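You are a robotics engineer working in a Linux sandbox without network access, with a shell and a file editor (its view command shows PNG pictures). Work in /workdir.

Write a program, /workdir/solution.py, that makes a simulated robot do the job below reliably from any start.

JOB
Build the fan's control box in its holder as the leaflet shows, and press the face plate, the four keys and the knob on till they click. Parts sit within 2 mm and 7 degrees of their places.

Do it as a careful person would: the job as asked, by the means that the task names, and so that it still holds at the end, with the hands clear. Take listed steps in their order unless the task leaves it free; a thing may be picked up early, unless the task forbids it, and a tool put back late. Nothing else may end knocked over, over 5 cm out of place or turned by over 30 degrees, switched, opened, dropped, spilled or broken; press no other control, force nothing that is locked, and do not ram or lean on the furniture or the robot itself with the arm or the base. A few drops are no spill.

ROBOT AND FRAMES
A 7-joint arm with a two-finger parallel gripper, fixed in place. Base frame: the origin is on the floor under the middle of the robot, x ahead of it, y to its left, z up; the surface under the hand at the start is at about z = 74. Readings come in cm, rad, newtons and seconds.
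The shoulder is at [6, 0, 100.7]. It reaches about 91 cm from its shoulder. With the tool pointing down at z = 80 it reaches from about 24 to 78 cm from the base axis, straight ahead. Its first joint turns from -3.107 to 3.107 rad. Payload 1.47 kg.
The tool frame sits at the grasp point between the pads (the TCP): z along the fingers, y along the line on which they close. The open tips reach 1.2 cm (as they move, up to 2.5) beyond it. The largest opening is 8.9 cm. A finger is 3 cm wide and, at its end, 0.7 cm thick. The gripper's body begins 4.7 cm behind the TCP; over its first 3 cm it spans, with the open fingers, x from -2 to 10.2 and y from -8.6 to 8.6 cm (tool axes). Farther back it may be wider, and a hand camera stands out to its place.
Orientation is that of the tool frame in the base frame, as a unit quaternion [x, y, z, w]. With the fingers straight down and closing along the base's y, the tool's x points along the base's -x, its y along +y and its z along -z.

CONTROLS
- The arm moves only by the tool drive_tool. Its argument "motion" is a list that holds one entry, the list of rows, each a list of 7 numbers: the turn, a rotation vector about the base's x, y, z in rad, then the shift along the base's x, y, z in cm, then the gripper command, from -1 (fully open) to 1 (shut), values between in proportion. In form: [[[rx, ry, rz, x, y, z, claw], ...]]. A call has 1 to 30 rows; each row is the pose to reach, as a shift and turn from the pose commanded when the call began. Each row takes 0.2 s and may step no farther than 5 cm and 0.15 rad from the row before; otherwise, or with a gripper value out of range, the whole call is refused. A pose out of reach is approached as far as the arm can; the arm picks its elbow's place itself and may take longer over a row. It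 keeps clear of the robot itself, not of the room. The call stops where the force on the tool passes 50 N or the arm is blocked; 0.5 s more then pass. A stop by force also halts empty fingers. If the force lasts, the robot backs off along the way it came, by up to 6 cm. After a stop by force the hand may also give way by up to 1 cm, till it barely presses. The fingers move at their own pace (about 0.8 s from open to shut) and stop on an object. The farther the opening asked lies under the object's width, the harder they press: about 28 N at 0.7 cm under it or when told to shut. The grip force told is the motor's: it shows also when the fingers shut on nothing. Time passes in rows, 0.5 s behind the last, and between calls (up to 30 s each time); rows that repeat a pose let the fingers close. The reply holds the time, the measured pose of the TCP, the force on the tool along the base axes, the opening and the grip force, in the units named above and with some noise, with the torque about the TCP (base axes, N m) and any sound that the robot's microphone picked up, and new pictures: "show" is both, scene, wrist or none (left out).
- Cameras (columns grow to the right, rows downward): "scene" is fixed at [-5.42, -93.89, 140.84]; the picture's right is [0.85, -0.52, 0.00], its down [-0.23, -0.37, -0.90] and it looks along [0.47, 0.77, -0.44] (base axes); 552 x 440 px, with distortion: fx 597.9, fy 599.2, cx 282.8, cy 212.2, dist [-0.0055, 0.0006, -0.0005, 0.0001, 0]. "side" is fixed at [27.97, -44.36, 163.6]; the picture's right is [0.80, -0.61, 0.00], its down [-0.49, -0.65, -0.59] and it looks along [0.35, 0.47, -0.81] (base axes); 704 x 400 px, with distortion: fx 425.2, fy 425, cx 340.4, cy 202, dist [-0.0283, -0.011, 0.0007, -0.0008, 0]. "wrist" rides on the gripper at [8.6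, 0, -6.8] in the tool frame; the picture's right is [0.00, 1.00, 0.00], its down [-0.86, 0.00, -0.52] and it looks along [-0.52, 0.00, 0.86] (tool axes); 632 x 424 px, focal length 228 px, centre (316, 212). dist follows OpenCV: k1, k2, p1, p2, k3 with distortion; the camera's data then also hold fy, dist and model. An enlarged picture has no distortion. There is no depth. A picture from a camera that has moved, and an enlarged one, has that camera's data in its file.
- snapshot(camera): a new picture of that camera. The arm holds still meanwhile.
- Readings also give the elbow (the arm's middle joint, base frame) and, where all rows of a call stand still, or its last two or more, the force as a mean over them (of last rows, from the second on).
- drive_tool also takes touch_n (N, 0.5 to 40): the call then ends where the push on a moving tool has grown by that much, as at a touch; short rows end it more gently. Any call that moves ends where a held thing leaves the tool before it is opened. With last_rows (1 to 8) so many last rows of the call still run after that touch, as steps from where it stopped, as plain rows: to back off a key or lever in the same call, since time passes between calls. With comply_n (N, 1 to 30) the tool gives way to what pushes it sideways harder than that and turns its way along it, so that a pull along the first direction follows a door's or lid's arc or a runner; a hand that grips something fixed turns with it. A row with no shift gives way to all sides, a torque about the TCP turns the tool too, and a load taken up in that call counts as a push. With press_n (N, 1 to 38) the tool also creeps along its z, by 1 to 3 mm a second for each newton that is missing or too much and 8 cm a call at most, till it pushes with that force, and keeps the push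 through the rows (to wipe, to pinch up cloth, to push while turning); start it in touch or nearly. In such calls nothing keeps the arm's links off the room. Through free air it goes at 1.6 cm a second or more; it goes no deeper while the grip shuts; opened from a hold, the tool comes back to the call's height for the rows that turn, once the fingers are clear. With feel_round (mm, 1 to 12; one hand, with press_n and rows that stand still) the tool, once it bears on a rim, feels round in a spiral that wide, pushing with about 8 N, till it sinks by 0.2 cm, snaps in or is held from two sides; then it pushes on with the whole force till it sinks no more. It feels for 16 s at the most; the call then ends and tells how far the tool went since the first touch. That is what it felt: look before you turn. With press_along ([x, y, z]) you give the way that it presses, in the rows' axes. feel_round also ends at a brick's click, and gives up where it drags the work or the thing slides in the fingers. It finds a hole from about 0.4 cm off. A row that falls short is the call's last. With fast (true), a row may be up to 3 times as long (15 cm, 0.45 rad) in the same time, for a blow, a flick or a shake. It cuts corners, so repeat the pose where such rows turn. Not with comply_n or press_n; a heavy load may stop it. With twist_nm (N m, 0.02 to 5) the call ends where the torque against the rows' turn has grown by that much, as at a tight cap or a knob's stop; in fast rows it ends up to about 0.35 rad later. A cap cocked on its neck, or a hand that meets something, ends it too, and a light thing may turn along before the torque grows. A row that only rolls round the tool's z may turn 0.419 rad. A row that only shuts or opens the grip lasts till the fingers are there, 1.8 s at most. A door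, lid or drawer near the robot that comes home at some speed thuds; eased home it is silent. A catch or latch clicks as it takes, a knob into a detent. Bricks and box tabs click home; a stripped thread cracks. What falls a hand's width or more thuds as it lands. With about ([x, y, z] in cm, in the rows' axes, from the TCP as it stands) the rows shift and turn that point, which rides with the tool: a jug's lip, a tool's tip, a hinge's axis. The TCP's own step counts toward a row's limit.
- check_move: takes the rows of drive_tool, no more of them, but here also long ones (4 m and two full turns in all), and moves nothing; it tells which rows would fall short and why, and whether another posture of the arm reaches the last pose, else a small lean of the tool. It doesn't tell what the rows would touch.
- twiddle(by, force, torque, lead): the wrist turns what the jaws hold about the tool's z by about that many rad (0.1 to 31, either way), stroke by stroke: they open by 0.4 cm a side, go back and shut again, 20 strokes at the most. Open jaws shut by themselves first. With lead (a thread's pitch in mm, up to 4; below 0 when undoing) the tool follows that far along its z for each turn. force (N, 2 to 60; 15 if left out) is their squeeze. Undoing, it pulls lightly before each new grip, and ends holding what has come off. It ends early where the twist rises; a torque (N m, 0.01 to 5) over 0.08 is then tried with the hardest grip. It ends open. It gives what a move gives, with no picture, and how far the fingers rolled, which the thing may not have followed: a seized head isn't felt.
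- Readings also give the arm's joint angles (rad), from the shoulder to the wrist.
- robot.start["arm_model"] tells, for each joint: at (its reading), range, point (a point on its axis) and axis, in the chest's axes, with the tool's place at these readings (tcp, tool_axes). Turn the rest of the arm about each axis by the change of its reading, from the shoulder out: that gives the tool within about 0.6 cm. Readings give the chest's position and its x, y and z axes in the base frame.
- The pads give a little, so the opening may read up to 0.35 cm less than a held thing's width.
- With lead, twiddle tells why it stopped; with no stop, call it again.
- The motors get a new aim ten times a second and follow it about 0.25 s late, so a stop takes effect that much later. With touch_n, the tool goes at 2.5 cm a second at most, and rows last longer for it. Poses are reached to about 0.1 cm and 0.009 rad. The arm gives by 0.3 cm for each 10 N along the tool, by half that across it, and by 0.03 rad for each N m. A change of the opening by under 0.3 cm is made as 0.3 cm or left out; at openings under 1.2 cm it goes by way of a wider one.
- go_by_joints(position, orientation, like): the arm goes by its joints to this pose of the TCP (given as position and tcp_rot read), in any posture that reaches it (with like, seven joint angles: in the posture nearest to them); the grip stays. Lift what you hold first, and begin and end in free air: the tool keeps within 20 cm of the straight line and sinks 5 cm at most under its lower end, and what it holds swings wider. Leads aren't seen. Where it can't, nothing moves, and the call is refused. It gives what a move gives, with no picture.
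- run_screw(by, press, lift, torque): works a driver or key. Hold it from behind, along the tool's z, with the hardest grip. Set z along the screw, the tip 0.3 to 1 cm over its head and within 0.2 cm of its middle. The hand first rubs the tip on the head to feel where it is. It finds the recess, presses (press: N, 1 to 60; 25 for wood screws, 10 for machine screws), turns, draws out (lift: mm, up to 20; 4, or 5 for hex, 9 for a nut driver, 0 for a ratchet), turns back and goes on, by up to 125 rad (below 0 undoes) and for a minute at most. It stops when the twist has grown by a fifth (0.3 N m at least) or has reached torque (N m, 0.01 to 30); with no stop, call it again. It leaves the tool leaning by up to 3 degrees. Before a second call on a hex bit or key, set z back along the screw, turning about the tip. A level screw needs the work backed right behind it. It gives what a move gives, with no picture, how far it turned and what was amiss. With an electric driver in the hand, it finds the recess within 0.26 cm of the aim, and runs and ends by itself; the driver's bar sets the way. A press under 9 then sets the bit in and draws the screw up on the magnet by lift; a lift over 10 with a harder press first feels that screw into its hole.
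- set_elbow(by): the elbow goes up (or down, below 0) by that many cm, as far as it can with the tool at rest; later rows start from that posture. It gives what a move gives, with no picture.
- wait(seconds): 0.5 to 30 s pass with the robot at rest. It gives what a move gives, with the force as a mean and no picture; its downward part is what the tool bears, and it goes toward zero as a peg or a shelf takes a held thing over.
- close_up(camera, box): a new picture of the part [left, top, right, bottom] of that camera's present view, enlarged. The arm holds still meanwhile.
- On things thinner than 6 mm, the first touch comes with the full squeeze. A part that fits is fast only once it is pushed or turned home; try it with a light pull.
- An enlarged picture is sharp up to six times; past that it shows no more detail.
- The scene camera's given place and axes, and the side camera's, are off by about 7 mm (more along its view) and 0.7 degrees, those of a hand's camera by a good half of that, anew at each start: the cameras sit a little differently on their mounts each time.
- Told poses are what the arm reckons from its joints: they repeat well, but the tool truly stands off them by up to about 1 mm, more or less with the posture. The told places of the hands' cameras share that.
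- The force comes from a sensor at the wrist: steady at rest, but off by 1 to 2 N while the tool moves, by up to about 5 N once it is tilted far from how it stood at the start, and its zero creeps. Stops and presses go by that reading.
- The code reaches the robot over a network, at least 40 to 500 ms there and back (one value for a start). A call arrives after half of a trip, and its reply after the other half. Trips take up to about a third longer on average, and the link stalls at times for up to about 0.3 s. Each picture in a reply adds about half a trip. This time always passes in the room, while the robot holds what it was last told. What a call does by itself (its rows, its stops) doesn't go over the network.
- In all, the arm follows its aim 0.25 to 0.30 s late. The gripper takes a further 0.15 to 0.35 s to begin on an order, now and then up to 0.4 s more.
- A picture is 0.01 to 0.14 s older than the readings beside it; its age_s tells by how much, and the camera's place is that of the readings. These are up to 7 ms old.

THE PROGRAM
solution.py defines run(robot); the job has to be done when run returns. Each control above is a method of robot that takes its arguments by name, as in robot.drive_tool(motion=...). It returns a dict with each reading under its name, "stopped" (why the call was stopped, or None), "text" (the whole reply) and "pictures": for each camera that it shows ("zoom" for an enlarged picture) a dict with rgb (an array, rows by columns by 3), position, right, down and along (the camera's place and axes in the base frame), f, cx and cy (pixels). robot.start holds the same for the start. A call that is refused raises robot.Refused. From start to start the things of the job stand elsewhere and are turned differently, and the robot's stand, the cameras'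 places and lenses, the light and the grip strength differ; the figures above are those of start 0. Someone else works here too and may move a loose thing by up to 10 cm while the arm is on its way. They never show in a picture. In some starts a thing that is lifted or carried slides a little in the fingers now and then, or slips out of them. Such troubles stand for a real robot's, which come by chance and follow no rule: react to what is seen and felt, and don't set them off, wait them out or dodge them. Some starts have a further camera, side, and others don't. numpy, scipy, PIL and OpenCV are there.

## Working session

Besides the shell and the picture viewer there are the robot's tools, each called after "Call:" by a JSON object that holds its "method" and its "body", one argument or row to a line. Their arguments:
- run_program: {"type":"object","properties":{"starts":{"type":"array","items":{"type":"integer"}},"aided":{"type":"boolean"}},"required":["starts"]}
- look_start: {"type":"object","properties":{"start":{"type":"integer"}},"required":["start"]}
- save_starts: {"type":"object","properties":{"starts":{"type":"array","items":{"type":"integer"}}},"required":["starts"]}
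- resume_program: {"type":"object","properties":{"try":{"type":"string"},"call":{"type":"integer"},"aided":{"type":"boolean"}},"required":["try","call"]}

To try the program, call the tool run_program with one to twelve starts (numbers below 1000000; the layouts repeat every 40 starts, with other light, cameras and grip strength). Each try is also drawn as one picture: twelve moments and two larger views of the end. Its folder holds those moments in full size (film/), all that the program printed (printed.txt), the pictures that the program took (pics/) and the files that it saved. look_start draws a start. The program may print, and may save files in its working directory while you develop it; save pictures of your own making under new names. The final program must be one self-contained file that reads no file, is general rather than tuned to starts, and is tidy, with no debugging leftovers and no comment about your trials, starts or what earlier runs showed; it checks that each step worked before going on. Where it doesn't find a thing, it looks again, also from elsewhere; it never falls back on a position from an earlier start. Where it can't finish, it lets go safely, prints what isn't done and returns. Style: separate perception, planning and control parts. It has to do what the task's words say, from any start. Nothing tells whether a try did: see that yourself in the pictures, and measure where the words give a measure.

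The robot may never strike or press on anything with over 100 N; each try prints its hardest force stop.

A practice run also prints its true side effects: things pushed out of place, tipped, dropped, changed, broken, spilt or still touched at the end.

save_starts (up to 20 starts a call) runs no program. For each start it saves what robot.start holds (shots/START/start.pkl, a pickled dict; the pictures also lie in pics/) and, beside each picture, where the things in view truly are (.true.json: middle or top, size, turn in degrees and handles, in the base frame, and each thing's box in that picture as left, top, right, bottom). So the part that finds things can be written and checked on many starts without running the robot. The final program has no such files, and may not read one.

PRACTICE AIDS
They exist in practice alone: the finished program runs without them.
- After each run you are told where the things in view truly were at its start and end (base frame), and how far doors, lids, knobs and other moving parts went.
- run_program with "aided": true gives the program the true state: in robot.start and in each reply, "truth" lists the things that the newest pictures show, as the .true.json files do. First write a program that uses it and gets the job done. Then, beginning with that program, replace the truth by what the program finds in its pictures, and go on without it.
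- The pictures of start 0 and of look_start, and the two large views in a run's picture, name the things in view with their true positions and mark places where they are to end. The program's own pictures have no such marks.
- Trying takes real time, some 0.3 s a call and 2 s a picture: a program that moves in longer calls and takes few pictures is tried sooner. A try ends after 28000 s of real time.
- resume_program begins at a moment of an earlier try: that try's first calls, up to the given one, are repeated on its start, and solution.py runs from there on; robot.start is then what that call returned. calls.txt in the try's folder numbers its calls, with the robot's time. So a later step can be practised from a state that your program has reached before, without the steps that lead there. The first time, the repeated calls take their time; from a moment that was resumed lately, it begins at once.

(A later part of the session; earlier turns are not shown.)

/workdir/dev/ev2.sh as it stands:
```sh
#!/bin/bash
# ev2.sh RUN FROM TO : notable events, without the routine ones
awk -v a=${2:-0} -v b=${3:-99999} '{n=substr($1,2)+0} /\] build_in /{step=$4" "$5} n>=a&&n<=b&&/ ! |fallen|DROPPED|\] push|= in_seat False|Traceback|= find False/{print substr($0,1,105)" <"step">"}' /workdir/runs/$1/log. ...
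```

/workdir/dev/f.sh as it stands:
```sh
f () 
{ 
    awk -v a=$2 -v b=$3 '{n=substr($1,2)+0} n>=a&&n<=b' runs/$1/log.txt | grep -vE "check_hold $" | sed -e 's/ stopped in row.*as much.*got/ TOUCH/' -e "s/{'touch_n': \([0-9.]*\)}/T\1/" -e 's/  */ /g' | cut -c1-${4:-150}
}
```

Call:
{"method": "run_program", "body": {
  "starts": [21,61,101,55,68],
  "aided": true
}}

```text
start 21: the program ran to its end; ended at 822 s after 411 calls; force stops 0; side effects: none; picture: runs/046_start21/film.png
truly, at the start (base frame, cm): cream switch case middle [47.4, 24.2, 74.8], turned -138.0 degrees; black key stem middle [66.1, 1.7, 76.0], turned -88.0 degrees; black key stem middle [74.5, -20.6, 76.0], turned -176.0 degrees; black key stem middle [46.0, -31.7, 76.0], turned 30.0 degrees; black key stem middle [52.2, -21.9, 76.0], turned -13.0 degrees; orange pilot lamp middle [84.9, -33.7, 75.7], turned 1.0 degrees; steel latch bar middle [73.7, -11.5, 74.7], turned -90.0 degrees; copper speed contact middle [63.5, -19.0, 75.5], turned -90.0 degrees; copper speed contact middle [63.5, -22.0, 75.5], turned -90.0 degrees; copper speed contact middle [63.5, -25.0, 75.5], turned -90.0 degrees; brass contact rail middle [63.5, -32.3, 75.5], turned -90.0 degrees; clockwork timer middle [72.0, 5.1, 76.1], turned -143.0 degrees; grey face plate middle [70.5, 25.2, 74.8], turned -82.0 degrees; red push key middle [48.7, -25.5, 74.7], turned 108.0 degrees; white push key middle [68.9, -5.6, 74.7], turned 173.0 degrees; yellow push key middle [40.2, -6.3, 74.7], turned 118.0 degrees
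truly, at the end (base frame, cm): cream switch case middle [61.0, -1.9, 75.8], turned -90.0 degrees; black key stem middle [61.1, 2.3, 77.4], turned 0.0 degrees; black key stem middle [61.1, 4.7, 77.4], turned 0.0 degrees; black key stem middle [61.1, -2.5, 77.4], turned -179.0 degrees; black key stem middle [61.1, -0.1, 77.4], turned 90.0 degrees; orange pilot lamp middle [84.9, -33.7, 75.7], turned 1.0 degrees; steel latch bar middle [61.0, 1.1, 76.8], turned 90.0 degrees; copper speed contact middle [59.3, -2.6, 76.5], turned -90.0 degrees; copper speed contact middle [59.3, -0.1, 76.5], turned -90.0 degrees; copper speed contact middle [59.3, 2.3, 76.5], turned -90.0 degrees; brass contact rail middle [66.6, -28.0, 74.2], turned -93.0 degrees; clockwork timer middle [72.0, 5.1, 76.1], turned -143.0 degrees; grey face plate middle [70.5, 25.2, 74.8], turned -82.0 degrees; red push key middle [48.7, -25.5, 74.7], turned 108.0 degrees; white push key middle [68.9, -5.6, 74.7], turned 173.0 degrees; yellow push key middle [40.2, -6.3, 74.7], turned 118.0 degrees
SKIP rail the rail cannot be grasped where it lies

start 61: the program ran to its end; ended at 1152 s after 572 calls; force stops 0; side effects: none; picture: runs/046_start61/film.png
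truly, at the start (base frame, cm): cream switch case middle [47.4, 24.2, 74.8], turned -138.0 degrees; black key stem middle [66.1, 1.7, 76.0], turned -88.0 degrees; black key stem middle [74.5, -20.6, 76.0], turned -176.0 degrees; black key stem middle [46.0, -31.7, 76.0], turned 30.0 degrees; black key stem middle [52.2, -21.9, 76.0], turned -13.0 degrees; orange pilot lamp middle [84.9, -33.7, 75.7], turned 1.0 degrees; steel latch bar middle [73.7, -11.5, 74.7], turned -90.0 degrees; copper speed contact middle [63.5, -19.0, 75.5], turned -90.0 degrees; copper speed contact middle [63.5, -22.0, 75.5], turned -90.0 degrees; copper speed contact middle [63.5, -25.0, 75.5], turned -90.0 degrees; brass contact rail middle [63.5, -32.3, 75.5], turned -90.0 degrees; clockwork timer middle [72.0, 5.1, 76.1], turned -143.0 degrees; grey face plate middle [70.5, 25.2, 74.8], turned -82.0 degrees; red push key middle [48.7, -25.5, 74.7], turned 108.0 degrees; white push key middle [68.9, -5.6, 74.7], turned 173.0 degrees; yellow push key middle [40.2, -6.3, 74.7], turned 118.0 degrees
truly, at the end (base frame, cm): cream switch case middle [60.9, -2.0, 75.8], turned -90.0 degrees; black key stem middle [60.9, 2.2, 77.4], turned 0.0 degrees; black key stem middle [60.9, 4.6, 77.4], turned 0.0 degrees; black key stem middle [60.9, -2.6, 77.4], turned -180.0 degrees; black key stem middle [60.9, -0.2, 77.4], turned 90.0 degrees; orange pilot lamp middle [84.9, -33.7, 75.7], turned 1.0 degrees; steel latch bar middle [60.9, 0.9, 76.8], turned 90.0 degrees; copper speed contact middle [59.2, -2.6, 76.5], turned -90.0 degrees; copper speed contact middle [59.2, -0.2, 76.5], turned -89.0 degrees; copper speed contact middle [59.2, 2.2, 76.5], turned -90.0 degrees; brass contact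 rail middle [62.8, 1.0, 76.5], turned 90.0 degrees; clockwork timer middle [59.2, 28.2, 76.1], turned -176.0 degrees; grey face plate middle [70.5, 25.2, 74.8], turned -82.0 degrees; red push key middle [48.7, -25.5, 74.7], turned 108.0 degrees; white push key middle [52.3, -13.2, 74.7], turned 180.0 degrees; yellow push key middle [40.2, -6.3, 74.7], turned 118.0 degrees
SKIP rail the rail cannot be grasped where it lies

start 101: the program ran to its end; ended at 1025 s after 489 calls; force stops 0; side effects: none; picture: runs/046_start101/film.png
truly, at the start (base frame, cm): cream switch case middle [47.4, 24.2, 74.8], turned -138.0 degrees; black key stem middle [66.1, 1.7, 76.0], turned -88.0 degrees; black key stem middle [74.5, -20.6, 76.0], turned -176.0 degrees; black key stem middle [46.0, -31.7, 76.0], turned 30.0 degrees; black key stem middle [52.2, -21.9, 76.0], turned -13.0 degrees; orange pilot lamp middle [84.9, -33.7, 75.7], turned 1.0 degrees; steel latch bar middle [73.7, -11.5, 74.7], turned -90.0 degrees; copper speed contact middle [63.5, -19.0, 75.5], turned -90.0 degrees; copper speed contact middle [63.5, -22.0, 75.5], turned -90.0 degrees; copper speed contact middle [63.5, -25.0, 75.5], turned -90.0 degrees; brass contact rail middle [63.5, -32.3, 75.5], turned -90.0 degrees; clockwork timer middle [72.0, 5.1, 76.1], turned -143.0 degrees; grey face plate middle [70.5, 25.2, 74.8], turned -82.0 degrees; red push key middle [48.7, -25.5, 74.7], turned 108.0 degrees; white push key middle [68.9, -5.6, 74.7], turned 173.0 degrees; yellow push key middle [40.2, -6.3, 74.7], turned 118.0 degrees
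truly, at the end (base frame, cm): cream switch case middle [60.9, -2.0, 75.8], turned -90.0 degrees; black key stem middle [60.9, 2.2, 77.4], turned 0.0 degrees; black key stem middle [60.9, 4.6, 77.4], turned 0.0 degrees; black key stem middle [60.9, -2.6, 77.4], turned 180.0 degrees; black key stem middle [60.9, -0.2, 77.4], turned 90.0 degrees; orange pilot lamp middle [84.9, -33.7, 75.7], turned 1.0 degrees; steel latch bar middle [60.9, 1.0, 76.8], turned 90.0 degrees; copper speed contact middle [59.2, -2.6, 76.5], turned -90.0 degrees; copper speed contact middle [59.1, -0.2, 76.5], turned -90.0 degrees; copper speed contact middle [59.1, 2.2, 76.5], turned -90.0 degrees; brass contact rail middle [62.7, 1.1, 76.5], turned 90.0 degrees; clockwork timer middle [72.0, 5.1, 76.1], turned -143.0 degrees; grey face plate middle [70.5, 25.2, 74.8], turned -82.0 degrees; red push key middle [48.7, -25.5, 74.7], turned 108.0 degrees; white push key middle [68.9, -5.6, 74.7], turned 173.0 degrees; yellow push key middle [40.2, -6.3, 74.7], turned 118.0 degrees

start 55: the program ran to its end; ended at 877 s after 439 calls; force stops 0; side effects: none; picture: runs/046_start55/film.png
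truly, at the start (base frame, cm): cream switch case middle [34.5, 28.1, 74.8], turned 64.0 degrees; black key stem middle [53.2, -19.0, 76.0], turned 175.0 degrees; black key stem middle [67.3, -0.7, 76.0], turned 93.0 degrees; black key stem middle [66.8, 9.8, 76.0], turned 95.0 degrees; black key stem middle [39.2, 4.8, 76.0], turned 38.0 degrees; orange pilot lamp middle [43.8, 21.8, 75.7], turned -161.0 degrees; steel latch bar middle [66.9, 20.6, 74.8], turned -83.0 degrees; copper speed contact middle [58.5, 6.0, 75.5], turned -90.0 degrees; copper speed contact middle [58.5, 3.0, 75.5], turned -90.0 degrees; copper speed contact middle [58.5, 0.0, 75.5], turned -90.0 degrees; brass contact rail middle [58.5, -7.3, 75.5], turned -90.0 degrees; clockwork timer middle [72.6, 42.3, 76.1], turned -165.0 degrees; grey face plate middle [52.5, 49.5, 74.8], turned -121.0 degrees; red push key middle [45.3, 17.9, 74.7], turned -94.0 degrees; white push key middle [78.4, -5.0, 74.7], turned 58.0 degrees; yellow push key middle [54.8, 9.0, 74.7], turned -163.0 degrees
truly, at the end (base frame, cm): cream switch case middle [56.0, 23.1, 75.8], turned -90.0 degrees; black key stem middle [56.0, 24.9, 77.4], turned -90.0 degrees; black key stem middle [56.0, 27.2, 77.4], turned 180.0 degrees; black key stem middle [56.0, 29.6, 77.4], turned 180.0 degrees; black key stem middle [56.0, 22.5, 77.4], turned 90.0 degrees; orange pilot lamp middle [43.8, 21.8, 75.7], turned -161.0 degrees; steel latch bar middle [56.1, 26.1, 76.8], turned 90.0 degrees; copper speed contact middle [54.2, 22.5, 76.5], turned -90.0 degrees; copper speed contact middle [54.2, 24.8, 76.5], turned -90.0 degrees; copper speed contact middle [54.2, 27.3, 76.5], turned -90.0 degrees; brass contact rail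 middle [57.8, 26.0, 76.5], turned 90.0 degrees; clockwork timer middle [72.6, 42.3, 76.1], turned -165.0 degrees; grey face plate middle [52.5, 49.5, 74.8], turned -121.0 degrees; red push key middle [45.3, 17.9, 74.7], turned -94.0 degrees; white push key middle [78.4, -5.0, 74.7], turned 58.0 degrees; yellow push key middle [54.8, 9.0, 74.7], turned -163.0 degrees

start 68: the program ran to its end; ended at 1466 s after 631 calls; force stops 0; side effects: none; picture: runs/046_start68/film.png
truly, at the start (base frame, cm): cream switch case middle [53.7, 29.3, 74.8], turned -91.0 degrees; black key stem middle [63.4, -10.3, 76.0], turned 90.0 degrees; black key stem middle [55.0, -39.4, 76.0], turned 88.0 degrees; black key stem middle [63.5, -6.1, 76.0], turned 86.0 degrees; black key stem middle [44.3, -16.0, 76.0], turned 65.0 degrees; orange pilot lamp middle [66.8, -22.4, 75.7], turned 60.0 degrees; steel latch bar middle [67.5, -2.9, 75.1], turned -90.0 degrees; copper speed contact middle [58.5, -14.0, 75.5], turned -90.0 degrees; copper speed contact middle [58.5, -17.0, 75.5], turned -90.0 degrees; copper speed contact middle [58.5, -20.0, 75.5], turned -90.0 degrees; brass contact rail middle [58.5, -27.3, 75.5], turned -90.0 degrees; clockwork timer middle [41.9, 7.3, 76.1], turned -127.0 degrees; grey face plate middle [63.1, 28.8, 74.8], turned -100.0 degrees; red push key middle [68.2, 13.2, 74.7], turned -170.0 degrees; white push key middle [41.4, -2.9, 74.7], turned -38.0 degrees; yellow push key middle [72.0, -8.0, 74.7], turned -1.0 degrees
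truly, at the end (base frame, cm): cream switch case middle [55.9, 3.0, 75.8], turned -90.0 degrees; black key stem middle [55.9, 9.6, 77.4], turned 179.0 degrees; black key stem middle [56.0, 4.8, 77.4], turned 180.0 degrees; black key stem middle [56.0, 7.2, 77.4], turned 180.0 degrees; black key stem middle [56.0, 2.4, 77.4], turned -179.0 degrees; orange pilot lamp middle [66.8, -22.4, 75.7], turned 60.0 degrees; steel latch bar middle [55.9, 6.0, 76.8], turned 90.0 degrees; copper speed contact middle [54.2, 2.3, 76.5], turned -90.0 degrees; copper speed contact middle [54.1, 4.8, 76.5], turned -89.0 degrees; copper speed contact middle [54.2, 7.2, 76.5], turned -90.0 degrees; brass contact rail middle [57.7, 6.0, 76.5], turned -90.0 degrees; clockwork timer middle [41.9, 7.3, 76.1], turned -127.0 degrees; grey face plate middle [63.1, 28.8, 74.8], turned -100.0 degrees; red push key middle [68.2, 13.2, 74.7], turned -170.0 degrees; white push key middle [41.4, -2.9, 74.7], turned -38.0 degrees; yellow push key middle [72.0, -8.0, 74.7], turned -1.0 degrees
```

```bash
cd /workdir; for r in $(ls runs | tail -5); do echo "== $r"; dev/ev2.sh $r | head -40; grep STATE runs/$r/log.txt | tail -1; done
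```

```text
== 046_start101
[54] #147 bar c[ 73.8 -11.5 74.7] up[0. 0.54 0.84] s0.85 true[-0.1 -0. -0. ] tilt 33 <>
[84] ! pick Setback the case is not where it was <case x0.0>
[91] = find False <case x0.0>
[97] #296 case c[50.5 23.1 74.8] up[-0. 0. 1.] s0.27 true[3.7 3.1 0. ] tilt 0 <case x0.0>
[105] #478 case c[54.2 26.2 74.8] up[-0. -0. 1.] s0.79 true[-0. 0. 0.] tilt 0 <case x0.0>
[245] push bar 0.0 (73.739,-4.741,77.093|-90.03 t-2.5,-14.8) (73.794,-15.140,77.093|-90.03 t-2.5,-14.8) <bar x-3.0>
[256] ! push Setback the bar did not go where it was pushed <bar x-3.0>
[263] = find False <bar x-3.0>
[269] #604 bar c[ 74.2 -12.6 74.3] up[0. 0. 1.] s0.82 true[-0. -0. -0.1] tilt 0 <bar x-3.0>
[269] push bar 0.0 (74.202,-5.959,76.547|-89.73) (74.246,-15.359,76.547|-89.73) <bar x-3.0>
[283] #647 bar c[ 74.3 -21.5 74.2] up[-0. 0. 1.] s0.83 true[-0. -0. 0.] tilt 0 <bar x-3.0>
[319] DROPPED 5 [50.35, -9.76, 83.2] <bar x-3.0>
[328] = find False <bar x-3.0>
[334] #719 bar c[ 48.4 -11.7 74.2] up[-0. 0. 1.] s0.88 true[ 1. -0.7 1.2] tilt 0 <bar x-3.0>
[444] DROPPED 13 [63.66, -26.47, 84.57] <rail x-3.0>
[461] #830 rail c[ 63.7 -31.5 75.9] up[0.09 0.23 0.97] s0.77 true[-0. -0. 0.] tilt 12 <rail x-3.0>
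[489] STATE 10 call 489 cpu 147 t 1025.0 MB 370
== 046_start21
[54] #135 bar c[ 73.7 -11.4 74.7] up[-0. -0.55 0.84] s0.85 true[ 0. -0.1 -0. ] tilt 33 <>
[211] push bar 0.0 (73.707,-4.702,77.077|-90.39 t-2.5,-14.8) (73.694,-15.102,77.077|-90.39 t-2.5,-14.8) <bar x-3.0>
[222] ! push Setback the bar did not go where it was pushed <bar x-3.0>
[229] = find False <bar x-3.0>
[235] #297 bar c[ 74.2 -12.3 74.2] up[-0. -0. 1.] s0.88 true[ 0. -0.1 0. ] tilt 0 <bar x-3.0>
[235] push bar 0.0 (74.148,-5.699,76.534|-89.86) (74.171,-15.099,76.534|-89.86) <bar x-3.0>
[249] #352 bar c[ 74.1 -21.2 74.2] up[-0. 0. 1.] s0.82 true[-0. -0.1 0. ] tilt 0 <bar x-3.0>
[358] DROPPED 4 [64.75, -22.55, 84.57] <rail x-3.0>
[369] = find False <rail x-3.0>
[375] #486 rail c[ 66.6 -27.9 74.2] up[-0. 1. -0.] s0.71 true[ 0. -0.1 0. ] tilt 90 <rail x-3.0>
[385] #585 rail c[ 66.6 -27.9 74.1] up[ 0. -1. 0.] s0.82 true[ 0. -0.1 0.1] tilt 90 <rail x-3.0>
[411] ! rearrange Stuck the rail cannot be grasped where it lies <rail x-3.0>
[411] ! build_in Stuck the rail cannot be grasped where it lies <rail x-3.0>
[411] STATE 10 call 411 cpu 105 t 822.1 MB 369
== 046_start55
[204] ! pick Setback the bar is not where it was <bar x-3.0>
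[211] = find False <bar x-3.0>
[217] #274 bar c[66.8 20.6 74.9] up[ 0.13 -0.01 0.99] s0.79 true[ 0. 0. -0.1] tilt 8 <bar x-3.0>
[228] ! pick Setback the bar is not where it was <bar x-3.0>
[235] = find False <bar x-3.0>
[241] #308 bar c[68.4 20.7 74.8] up[0. 0.49 0.87] s0.89 true[-0. 0. -0.1] tilt 29 <bar x-3.0>
[241] push bar 0.0 (65.730,20.036,76.624|103.36) (68.065,20.591,76.624|103.36) <bar x-3.0>
[254] #363 bar c[69.3 21.1 74.3] up[-0. -0. 1.] s0.80 true[ 0. 0. -0.1] tilt 0 <bar x-3.0>
[268] DROPPED 10 [66.37, 23.39, 83.23] <bar x-3.0>
[275] = find False <bar x-3.0>
[281] #422 bar c[68. 22. 74.3] up[-0. -0. 1.] s0.83 true[-0. -0. -0.1] tilt 0 <bar x-3.0>
[396] DROPPED 2 [59.18, 0.7, 84.56] <rail x-3.0>
[411] #576 rail c[58.7 -6.3 75.9] up[ 0.03 -0.17 -0.98] s0.80 true[ 0. -0. -0.] tilt 12 <rail x-3.0>
[439] STATE 10 call 439 cpu 85 t 876.5 MB 369
== 046_start61
[52] #140 bar c[ 73.7 -11.4 74.6] up[-0. 0.55 0.84] s0.88 true[ 0. -0.1 0.1] tilt 33 <>
[210] push bar 0.0 (73.660,-4.707,77.019|-90.24 t-2.5,-14.8) (73.674,-15.107,77.019|-90.24 t-2.5,-14.8) <bar x-3.0>
[220] ! push Setback the bar did not go where it was pushed <bar x-3.0>
[227] = find False <bar x-3.0>
[233] #302 bar c[ 74.1 -12.5 74.2] up[-0. 0. 1.] s0.84 true[ 0.1 -0. 0. ] tilt 0 <bar x-3.0>
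[269] DROPPED 0 [50.01, -9.31, 82.9] <bar x-3.0>
[276] = find False <bar x-3.0>
[282] #362 bar c[49.9 -9.3 74.1] up[ 0. -0. 1.] s0.85 true[ 0.1 -0. 0.1] tilt 0 <bar x-3.0>
[388] DROPPED 0 [63.68, -26.19, 84.53] <rail x-3.0>
[423] = in_seat False <rail x-3.0>
[432] = find False <rail x-3.0>
[438] #504 rail c[62.6 0.9 77.4] up[-0.01 -0.17 -0.99] s0.75 true[ 0.2 -0.1 -0.4] tilt 6 <rail x-3.0>
[453] ! pick Setback the rail is not where it was <rail x-3.0>
[464] = find False <rail x-3.0>
[470] #551 rail c[62.6 1. 77.1] up[ 0. -0. 1.] s0.66 true[ 0.2 -0. -0.6] tilt 0 <rail x-3.0>
[488] fallen None [484, 486, 488] <rail x-3.0>
[572] ! rearrange Stuck the rail cannot be grasped where it lies <rail x-3.0>
[572] ! build_in Stuck the rail cannot be grasped where it lies <rail x-3.0>
[572] STATE 10 call 572 cpu 159 t 1151.6 MB 370
== 046_start68
[72] = find False <>
[200] ! pick Setback the bar is not where it was <bar x-3.0>
[207] = find False <bar x-3.0>
[213] #266 bar c[67.5 -2.9 75.2] up[ 0. -0. 1.] s0.89 true[-0.1 0. -0.1] tilt 0 <bar x-3.0>
[225] DROPPED 2 [67.01, -1.9, 83.17] <bar x-3.0>
[234] = find False <bar x-3.0>
[240] #322 bar c[65.2 -2.4 74.3] up[-0. 0. 1.] s0.84 true[-0.1 0. -0.1] tilt 180 <bar x-3.0>
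[240] push bar 0.0 (65.249,3.177,77.267|167.07 t-2.0,-34.9) (63.256,-7.030,77.267|167.07 t-2.0,-34.9) <bar x-3.0>
[251] ! push Setback the bar did not go where it was pushed <bar x-3.0>
[258] = find False <bar x-3.0>
[264] #365 bar c[64.8 -4.3 74.4] up[-0. 0. 1.] s0.85 true[-0. -0. -0.2] tilt 180 <bar x-3.0>
[410] DROPPED 10 [61.33, -12.04, 84.98] <rail x-3.0>
[419] = find False <rail x-3.0>
[425] #519 rail c[ 64.4 -14.1 74.3] up[0. 1. 0.] s0.69 true[-0.1 -0. -0.1] tilt 90 <rail x-3.0>
[457] #636 rail c[ 64.9 -12.5 78.5] up[ 1. -0. 0.] s0.84 true[-0.1 0. -0.1] tilt 90 <rail x-3.0>
[484] #724 rail c[ 66.6 -17.1 75.2] up[ 0. 0. -1.] s0.90 true[-0.1 -0. -0.1] tilt 0 <rail x-3.0>
[499] ! pick Setback the rail is not where it was <rail x-3.0>
[506] = find False <rail x-3.0>
[512] #824 rail c[ 67.5 -17.1 74.3] up[ 0. 1. -0.] s0.88 true[-0. 0. -0.1] tilt 90 <rail x-3.0>
[527] ! pick Setback the rail is not where it was <rail x-3.0>
[534] = find False <rail x-3.0>
[540] #907 rail c[ 67.5 -17.1 74.3] up[0. 1. 0.] s0.89 true[ 0. 0. -0.1] tilt 90 <rail x-3.0>
[572] #1024 rail c[ 66.5 -17.5 78.5] up[1. 0. 0.] s0.76 true[-0. 0. -0.1] tilt 90 <rail x-3.0>
[601] #1124 rail c[ 66.6 -17.3 75.2] up[-0. -0. 1.] s0.90 true[-0.1 -0. -0.1] tilt 0 <rail x-3.0>
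[631] STATE 10 call 631 cpu 167 t 1465.4 MB 370
```

```bash
cd /workdir; cp dev/final_a.py solution.py; . dev/f.sh; echo ==55; f 046_start55 195 229 150 | grep -vE 'find|recheck|search|study|inspect|recognise|look_again'; grep -E 'recognise (bar|block)' runs/046_start55/log.txt; echo ==68; f 046_start68 192 200 150; grep -E 'recognise (bar|block)' runs/046_start68/log.txt;  f 046_start68 488 499 150; f 046_start68 516 527 170
```

```text
==55
[196] fit#217 look_over bar v[196] (66.922,20.624,74.914|96.57) s0.67/0.65
[198] drive 12 T5 [66.87, 20.58, 78.35] F [0.0, -0.7, 0.7] gap 3.39 
[199] fit#218 pinpoint bar v[196, 199] (66.922,20.566,74.793|96.92 t-7.1,-0.6) s0.77/0.77
[199] fit#219 pinpoint bar v[196, 199] (66.910,20.624,74.907|97.26) s0.58/0.58
[199] = look_over True
[199] lower_round bar grasp(0.000,0.000,2.540|180.00) w2.0 o3.4
[201] drive 6 T3 [66.92, 20.86, 77.32] F [0.3, -1.1, 0.5] gap 3.39 
[201] = lower_round True
[202] drive 1 [66.93, 20.89, 77.41] F [-0.4, -0.7, 3.5] gap 0.0 
[203] drive 1 [66.91, 20.88, 77.29] F [-0.3, -0.9, 0.7] gap 3.39 
[204] ! pick Setback the bar is not where it was
[205] drive 1 [66.96, 20.89, 80.3] F [0.3, -1.2, 0.6] gap 0.59 
[217] fit#274 fallen bar c[66.8 20.6 74.9] up[ 0.13 -0.01 0.99] s0.79 true[ 0. 0. -0.1] tilt 8
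[217] pick bar grasp(0.000,0.000,2.540|0.00) w2.0 o3.4
[218] drive 1 [65.08, 14.06, 87.21] F [0.2, -0.6, 1.0] gap 3.39 
[218] look_over bar (66.755,20.874,77.243|-83.62 t-7.5,-0.2)
[220] fit#275 look_over bar v[220] (66.790,20.620,74.725|-83.67 t-7.5,-0.2) s0.82/0.82
[222] drive 11 T5 [66.84, 20.91, 79.01] F [0.5, -0.9, 0.8] gap 3.39 
[223] fit#276 pinpoint bar v[220, 223] (66.784,20.622,74.791|-83.69 t-7.6,0.2) s0.75/0.76
[223] fit#277 pinpoint bar v[220, 223] (66.786,20.644,74.887|-83.48) s0.52/0.58
[223] = look_over True
[223] lower_round bar grasp(0.000,0.000,2.540|0.00) w2.0 o3.4
[224] drive 3 [66.74, 20.96, 79.03] [0.665, 0.744, -0.048, 0.044] F [0.8, -0.9, 0.9] gap 3.39 
[225] drive 8 T3 [66.83, 20.96, 77.26] F [-0.2, -1.1, 0.6] gap 3.39 
[225] = lower_round True
[226] drive 1 [66.88, 21.0, 77.39] F [0.5, -0.7, 3.6] gap 0.0 
[227] drive 1 [66.79, 20.96, 77.26] F [0.0, -1.1, 1.4] gap 3.39 
[228] ! pick Setback the bar is not where it was
[229] drive 1 [66.85, 20.94, 80.3] F [0.3, -1.0, 0.8] gap 0.59 
[48]   fit#99 recognise bar (66.869,20.554,74.914|97.25) s0.66/0.64
[74]   fit#147 recognise block (67.515,14.502,74.044|89.87) s0.64/0.64
[76]   fit#149 recognise block (54.314,6.499,74.044|0.23) s0.50/0.46
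==68
[192] fit#209 look_over bar v[192] (67.587,-2.991,75.034|89.60) s0.78/0.78
[194] drive 12 T5 [67.57, -2.85, 78.45] F [-0.1, 0.0, 0.2] gap 3.41 
[195] fit#210 pinpoint bar v[192, 195] (67.599,-2.989,75.112|89.58 t0.2,-1.0) s0.85/0.88
[195] fit#211 pinpoint bar v[192, 195] (67.593,-2.986,75.083|89.58) s0.83/0.85
[195] = look_over True
[195] lower_round bar grasp(0.000,0.000,2.540|0.00) w2.0 o3.4
[196] drive 3 [67.61, -2.99, 78.44] [-0.705, 0.71, -0.001, -0.002] F [-0.2, 0.2, 0.2] gap 3.41 
[197] drive 5 T3 [67.58, -2.99, 77.66] F [0.1, 0.3, 0.2] gap 3.41 
[197] = lower_round True
[198] drive 1 [67.59, -2.99, 77.76] F [0.2, 0.1, 2.1] gap 0.0 
[199] drive 1 [67.58, -2.98, 77.63] F [-0.1, 0.2, 0.0] gap 3.41 
[200] ! pick Setback the bar is not where it was
[46]   fit#99 recognise bar (67.573,-2.885,75.034|89.55) s0.77/0.77
[70]   fit#142 recognise block (54.401,-13.519,74.164|-0.29) s0.63/0.51
[286]   fit#373 recognise bar (46.368,-11.571,74.164|90.20) s0.77/0.77
[488] fit#726 rivet_evidence rail v[488] (66.562,-17.064,74.167|89.91 t0.0,0.1) s0.99/0.99
[488] RIVETS rail 488 [ 0. -0. 1.] 1.26
[488] = study 0.8990452112569735
[488] = look_again 0.8990452112569735
[488] pick rail grasp(5.100,0.000,4.052|0.00) w0.4 o1.8
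[489] drive 1 [77.14, -11.01, 86.93] F [0.0, 0.0, 0.3] gap 1.89 
[489] look_over rail (66.603,-12.000,78.216|89.88)
[491] fit#727 look_over rail v[491] (66.556,-17.101,74.164|89.47) s0.79/0.79
[493] drive 10 T5 [66.58, -12.02, 79.56] F [0.3, 0.2, 0.7] gap 1.89 
[494] fit#728 pinpoint rail v[491, 494] (66.671,-16.710,73.427|89.54 t4.1,-1.3) s0.68/0.70
[494] fit#729 pinpoint rail v[491, 494] (66.648,-17.007,74.468|89.41 t4.1,-1.3) s0.61/0.61
[494] fit#730 pinpoint rail v[491, 494] (66.596,-17.049,74.532|89.32) s0.57/0.58
[494] = look_over True
[494] lower_round rail grasp(5.100,0.000,4.052|0.00) w0.4 o1.8
[495] drive 3 [66.67, -11.94, 79.58] [-0.702, 0.713, 0.002, 0.002] F [0.2, -0.1, 0.4] gap 1.89 
[496] drive 6 T3 [66.67, -11.97, 78.58] F [0.0, 0.0, 0.3] gap 1.89 
[496] = lower_round True
[497] drive 1 [66.71, -11.95, 78.71] F [0.5, -0.1, 2.8] gap 0.0 
[498] drive 1 [66.67, -11.95, 78.58] F [-0.1, 0.1, 0.3] gap 1.79 
[499] ! pick Setback the rail is not where it was
[516] fit#826 rivet_evidence rail v[516] (66.31,-17.08,74.33| up[0. 1. 0.] z[ 1. -0.02 0. ]) s0.74/0.74
[516] RIVETS rail 516 [ 0. 1. -0.] 0.3
[516] = study 0.8755695656832584
[516] = find True
[516] rearrange rail yellow rail x-3.0
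[516] pick rail grasp(1.45,2.48,1.15| up[ 0. -1. 0.] z[0.87 0.5 0. ]) w2.3 o3.7 up[1. 0. 0.]
[517] drive 1 [60.73, -15.21, 86.97] F [0.0, 0.0, 0.4] gap 3.68 
[517] look_over rail (67.53,-15.66,76.84| up[-0.87 0. 0.5 ] z[0.02 0.87 0.5 ])
[519] fit#827 look_over rail v[519] (66.34,-16.93,74.36| up[ 0. 1. -0.] z[ 1. -0.02 -0. ]) s0.74/0.74
[521] drive 13 T5 [67.51, -15.63, 77.81] F [1.2, 0.0, 0.5] gap 3.68 
[522] fit#828 pinpoint rail v[519, 522] (66.39,-16.89,74.02| up[-0.1 0.99 -0.03] z[ 1. -0.03 -0.03]) s0.71/0.72
[522] fit#829 pinpoint rail v[519, 522] (66.34,-16.62,74.84| up[-0.1 0.99 -0.03] z[ 1. -0.03 -0.03]) s0.32/0.35
[522] fit#830 pinpoint rail v[519, 522] (66.34,-16.70,74.73| up[ 0. 1. -0.] z[ 1. -0.02 -0. ]) s0.42/0.38
[522] = look_over True
[522] lower_round rail grasp(1.45,2.48,1.15| up[ 0. -1. 0.] z[0.87 0.5 0. ]) w2.3 o3.7 up[1. 0. 0.]
[523] drive 3 [67.53, -15.25, 77.84] [-0.606, 0.617, -0.351, -0.359] F [1.2, 0.1, 0.3] gap 3.68 
[524] drive 5 T3 [67.55, -15.28, 77.17] F [1.2, 0.0, 0.6] gap 3.68 
[524] = lower_round True
[525] drive 1 [67.55, -15.28, 77.17] F [1.4, 0.0, 0.3] gap 0.0 
[526] drive 1 [67.55, -15.29, 77.17] F [1.3, -0.1, 0.3] gap 3.68 
[527] ! pick Setback the rail is not where it was
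[527] ! rearrange Setback the rail is not where it was
```

```bash
cd /workdir; . dev/f.sh; echo ==61; f 046_start61 386 456 170 | grep -vE 'find|recheck|search'; dev/ev2.sh 046_start61 456 580; f 046_start61 488 572 150 | grep -E '\] (pick|rearrange|push|set_down)'
```

```text
==61
[386] fit#414 pick rail v[386] (-5.120,-0.008,-4.110|-180.00 t0.0,-0.4) s0.71/0.70
[387] insert yellow rail x-3.0
[388] DROPPED 0 [63.68, -26.19, 84.53]
[388] ! insert Slipped dropped on purpose
[389] drive 1 [63.73, -26.18, 84.57] F [0.5, 0.1, 0.4] gap 0.61 
[395] inspect rail (63.437,-32.299,74.275|-89.91)
[397] fit#415 recognise rail (63.499,-31.800,74.275|-90.95) s0.81/0.80
[397] = inspect 0.8001917869347627
[397] pick rail grasp(-5.100,0.000,4.052|180.00) w0.4 o1.8
[398] drive 1 [57.31, -28.86, 86.78] F [0.5, 0.0, 0.3] gap 1.79 
[398] look_over rail (63.583,-26.701,78.327|89.05)
[400] fit#419 look_over rail v[400] (63.511,-32.064,74.275|-90.92) s0.87/0.87
[402] drive 9 T5 [63.56, -26.65, 79.6] F [0.5, -0.1, 0.4] gap 1.79 
[403] fit#420 pinpoint rail v[400, 403] (63.462,-32.175,74.074|-90.84 t-2.5,0.5) s0.89/0.91
[403] fit#421 pinpoint rail v[400, 403] (63.473,-32.141,73.892|-90.91) s0.87/0.91
[403] = look_over True
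[403] lower_round rail grasp(-5.100,0.000,4.052|180.00) w0.4 o1.8
[404] drive 3 [63.51, -27.04, 79.62] [-0.699, 0.715, 0.0, -0.001] F [0.6, 0.0, 0.3] gap 1.79 
[405] drive 8 T3 [63.55, -27.09, 78.0] F [0.3, 0.1, 0.5] gap 1.79 
[405] = lower_round True
[406] drive 1 [63.54, -27.09, 77.88] F [0.3, 0.2, 0.4] gap 0.4 
[407] fit#422 pick rail v[407] (-5.074,-0.008,-3.995|-179.61 t-0.0,-0.1) s0.82/0.82
[408] insert yellow rail x-3.0
[411] TRUTH brass contact rail off(tool) [-0.34 0.1 -0.81] yaw 90.0 tilt 5
[411] fit#423 follow_slide rail v[411] (-4.863,-0.012,-4.191|-179.76 t-0.0,-1.7) s0.86/0.86
[411] SLIDE rail [-0.18 -0. 0.2 ] -1.6
[411] fit#424 insert rail v[411] (69.688,0.831,80.738|90.06 t-1.5,0.3) s0.86/0.86
[413] drive 10 T5 [62.69, -4.02, 80.58] F [0.6, 0.1, -0.1] gap 0.4 
[414] TRUTH brass contact rail off(tool) [-0.15 0.1 -1.08] yaw 90.0 tilt 3
[414] fit#425 follow_slide rail v[414] (-4.804,-0.004,-4.382|-179.85 t0.0,-3.3) s0.79/0.79
[414] SLIDE rail [-0.03 0.01 0.19] -1.6
[414] fit#426 locate_base case v[414] (60.971,-1.983,74.897|-89.95) s0.77/0.77
[415] drive 3 [62.72, -4.0, 80.24] [0.708, 0.706, 0.019, -0.019] F [0.4, 0.1, -0.3] gap 0.4 
[416] drive 10 T6 [62.81, -4.04, 79.26] F [1.8, 0.6, 2.9] gap 0.4 
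[417] drive 1 [62.87, -4.07, 79.3] F [1.5, 0.4, 3.6] gap 0.99 
[418] in_seat yellow rail x-3.0 rail 0.0
[419] fit#427 locate_base case v[419] (60.870,-2.020,74.897|-89.91) s0.78/0.77
[419] fit#428 offset_seen rail v[419] (62.717,0.967,75.301|90.55) s0.86/0.85
[419] SEAT rail True [0.12 0. 0. ] 0.86
[421] fit#429 locate_base case v[421] (60.818,-2.047,74.897|-89.90) s0.83/0.83
[421] fit#430 offset_seen rail v[421] (62.710,0.744,75.295|90.27) s0.84/0.84
[421] SEAT rail False [ 0.16 -0.2 0. ] 0.84
[423] fit#431 locate_base case v[423] (60.823,-2.063,74.898|-89.94) s0.78/0.77
[423] fit#432 offset_seen rail v[423] (62.329,0.687,75.309|89.60) s0.61/0.59
[423] SEAT rail False [-0.24 -0.24 0. ] 0.61
[423] = in_seat False
[424] drive 1 [64.5, 0.76, 86.77] F [0.4, 0.0, 0.3] gap 0.61 
[430] inspect rail (63.437,-32.299,74.275|-89.91)
[432] recognise None last #436
[432] = inspect 0.0
[432] study rail (62.570,0.939,75.296|90.06)
[438] fit#504 fallen rail c[62.6 0.9 77.4] up[-0.01 -0.17 -0.99] s0.75 true[ 0.2 -0.1 -0.4] tilt 6
[438] tell_way_up rail
[440] fit#505 rivet_evidence rail v[440] (62.385,0.928,76.290|89.99 t-0.4,9.8) s0.12/0.11
[440] RIVETS rail 440 [-0. 0.2 1. ] -0.99
[442] fit#506 rivet_evidence rail v[442] (62.405,0.914,76.275|90.01 t-0.4,9.8) s0.30/0.27
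[442] RIVETS rail 442 [-0. 0.2 1. ] 0.05
[442] = study 0.7484660769195584
[442] rearrange rail yellow rail x-3.0
[442] pick rail grasp(-5.28,0.00,-1.57| up[ 0.25 0. -0.97] z[ 0.25 0. -0.97]) w0.4 o1.1 up[-0. -0. -1.]
[443] drive 1 [67.35, 5.8, 86.77] F [0.4, 0.0, 0.2] gap 1.12 
[443] look_over rail (63.041,-4.334,80.146|92.53 t-15.2,9.4)
[445] fit#507 look_over rail v[445] (62.86,0.81,78.56| up[-0.01 -0.17 -0.99] z[-0.17 -0.01 -0.99]) s0.48/0.44
[447] drive 5 T5 [63.38, -4.32, 82.19] F [0.3, 0.2, 0.5] gap 1.12 
[448] fit#508 pinpoint rail v[445, 448] (62.77,0.80,78.40| up[-0.06 -0.13 -0.99] z[-0.13 -0.06 -0.99]) s0.64/0.69
[448] fit#509 pinpoint rail v[445, 448] (62.48,1.50,76.58| up[-0. 0. -1.] z[ 0. -0. -1.]) s0.40/0.60
[448] = look_over True
[448] lower_round rail grasp(-5.28,0.00,-1.57| up[ 0.25 0. -0.97] z[ 0.25 0. -0.97]) w0.4 o1.1 up[-0. -0. -1.]
[449] drive 3 [63.31, -4.35, 82.26] [0.701, -0.692, 0.067, 0.16] F [0.5, 0.0, 0.4] gap 1.12 
[450] drive 9 T3 [62.99, -4.35, 80.28] F [0.5, -0.1, 0.2] gap 1.12 
[450] = lower_round True
[451] STOP time: 885.3 | position: [63.02, -4.37, 80.21] | tcp_rot: [0.702, -0.692, 0.062, 0.157] | force: [0.6, 0.0, 0.4] | mean force: [0.52, -0.13, 0.41] | torque: [0.
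[451] drive 1 [63.02, -4.37, 80.21] F [0.6, 0.0, 0.4] gap 0.0 stopped in row 1: the held thing left the tool; the commanded pose is now the measured one
[452] drive 1 [63.02, -4.37, 80.21] F [0.5, 0.0, 0.3] gap 1.09 
[453] ! pick Setback the rail is not where it was
[453] ! rearrange Setback the rail is not where it was
[454] drive 1 [63.43, -4.39, 83.18] F [0.4, 0.1, 0.5] gap 0.61 
[464] = find False <rail x-3.0>
[470] #551 rail c[62.6 1. 77.1] up[ 0. -0. 1.] s0.66 true[ 0.2 -0. -0.6] tilt 0 <rail x-3.0>
[488] fallen None [484, 486, 488] <rail x-3.0>
[572] ! rearrange Stuck the rail cannot be grasped where it lies <rail x-3.0>
[572] ! build_in Stuck the rail cannot be grasped where it lies <rail x-3.0>
[488] rearrange rail yellow rail x-3.0
[488] pick timer grasp(-0.125,-0.125,3.360|-135.00) w4.4 o5.8 up[0. 0. 1.]
[499] set_down 
[508] rearrange rail yellow rail x-3.0
[508] pick white key grasp(0.132,0.000,2.783|180.00) w2.6 o4.0 up[0. 0. 1.]
[519] set_down 
[528] rearrange rail yellow rail x-3.0
[528] pick timer grasp(0.125,0.125,2.400|-135.00) w4.4 o5.8 up[0. 0. 1.]
[541] set_down 
[550] rearrange rail yellow rail x-3.0
[550] pick knob grasp(0.000,-0.000,2.501|165.00) w3.1 o4.5 up[0. 0. 1.]
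[563] set_down 
[572] rearrange rail yellow rail x-3.0
[572] rearrange rail yellow rail x-3.0
```

```bash
cd /workdir; ls; md5sum solution.py dev/final_a.py; wc -l src/*.py; ls dev; ls -d runs/* tries/* 2>/dev/null | tail -20
```

```text
__pycache__
dev
pics
runs
shots
solution.py
src
start0
v
a7bc9e49098188724ff01d846f0eac4a  solution.py
a7bc9e49098188724ff01d846f0eac4a  dev/final_a.py
   539 src/10_geometry.py
   288 src/20_fitting.py
   229 src/30_survey.py
   293 src/35_recognising.py
   495 src/40_planning.py
    94 src/50_control.py
   564 src/60_job.py
  2502 total
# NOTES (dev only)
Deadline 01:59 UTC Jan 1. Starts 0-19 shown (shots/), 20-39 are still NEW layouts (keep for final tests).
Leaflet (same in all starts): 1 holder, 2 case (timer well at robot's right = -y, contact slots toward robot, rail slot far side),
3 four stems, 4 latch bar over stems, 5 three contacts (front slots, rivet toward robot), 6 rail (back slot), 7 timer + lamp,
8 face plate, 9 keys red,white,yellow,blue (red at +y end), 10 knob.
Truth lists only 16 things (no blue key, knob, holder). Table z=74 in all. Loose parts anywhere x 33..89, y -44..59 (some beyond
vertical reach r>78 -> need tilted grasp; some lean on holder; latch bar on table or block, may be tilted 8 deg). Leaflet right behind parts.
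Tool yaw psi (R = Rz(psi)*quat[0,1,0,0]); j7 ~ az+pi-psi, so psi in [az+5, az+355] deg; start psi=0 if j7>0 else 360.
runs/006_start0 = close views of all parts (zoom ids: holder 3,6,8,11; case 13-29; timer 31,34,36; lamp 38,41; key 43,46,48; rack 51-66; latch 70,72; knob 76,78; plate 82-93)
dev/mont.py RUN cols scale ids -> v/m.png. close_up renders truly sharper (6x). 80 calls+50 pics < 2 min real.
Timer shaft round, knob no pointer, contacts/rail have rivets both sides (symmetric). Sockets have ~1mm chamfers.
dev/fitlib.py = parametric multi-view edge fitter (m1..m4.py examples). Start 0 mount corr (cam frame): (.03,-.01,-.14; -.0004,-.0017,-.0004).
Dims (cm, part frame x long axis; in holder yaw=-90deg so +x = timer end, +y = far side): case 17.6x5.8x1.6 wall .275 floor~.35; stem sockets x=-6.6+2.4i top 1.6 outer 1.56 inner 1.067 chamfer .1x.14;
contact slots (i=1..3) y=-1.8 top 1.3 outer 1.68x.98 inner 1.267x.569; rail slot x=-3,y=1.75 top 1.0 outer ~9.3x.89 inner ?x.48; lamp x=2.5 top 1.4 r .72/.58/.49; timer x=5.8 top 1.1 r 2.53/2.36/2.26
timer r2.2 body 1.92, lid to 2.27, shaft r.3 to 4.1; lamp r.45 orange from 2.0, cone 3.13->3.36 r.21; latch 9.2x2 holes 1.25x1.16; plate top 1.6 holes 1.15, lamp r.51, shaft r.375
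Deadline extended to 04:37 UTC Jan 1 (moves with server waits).
base.py
build.sh
case.pkl
case2.pkl
case3.pkl
case4.pkl
col.py
debug.py
dropon.py
drops.sh
e1.py
e2.py
e3.py
ed.py
ends.py
ev.sh
ev2.sh
exp1.py
f.sh
final_a.py
fitlib.py
holdstat.py
log.sh
m1.py
m2.py
m3.py
m4.py
m5.py
m6.py
mont.py
pfit.py
pics.py
rect.py
show.py
sol.py
src_v1
src_v2
src_v3
src_v4
src_v5
src_v6
src_v7
t1.py
t28.py
t28b.py
t28c.py
tb.py
tb2.py
tb3.py
tcal.py
tcal2.py
tcase.py
tfall.py
thand.py
tleaf.py
tplan.py
tplan2.py
tpush.py
trake.py
treg.py
tseat.py
tslide.py
tslide2.py
tslide3.py
tsurvey.py
tsv.py
runs/039_start20
runs/039_start21
runs/039_start22
runs/039_start23
runs/039_start24
runs/040_start25
runs/040_start26
runs/040_start27
runs/040_start28
runs/040_start29
runs/042_start21
runs/042_start28
runs/043_start28
runs/044_start28
runs/045_start28
runs/046_start101
runs/046_start21
runs/046_start55
runs/046_start61
runs/046_start68
```

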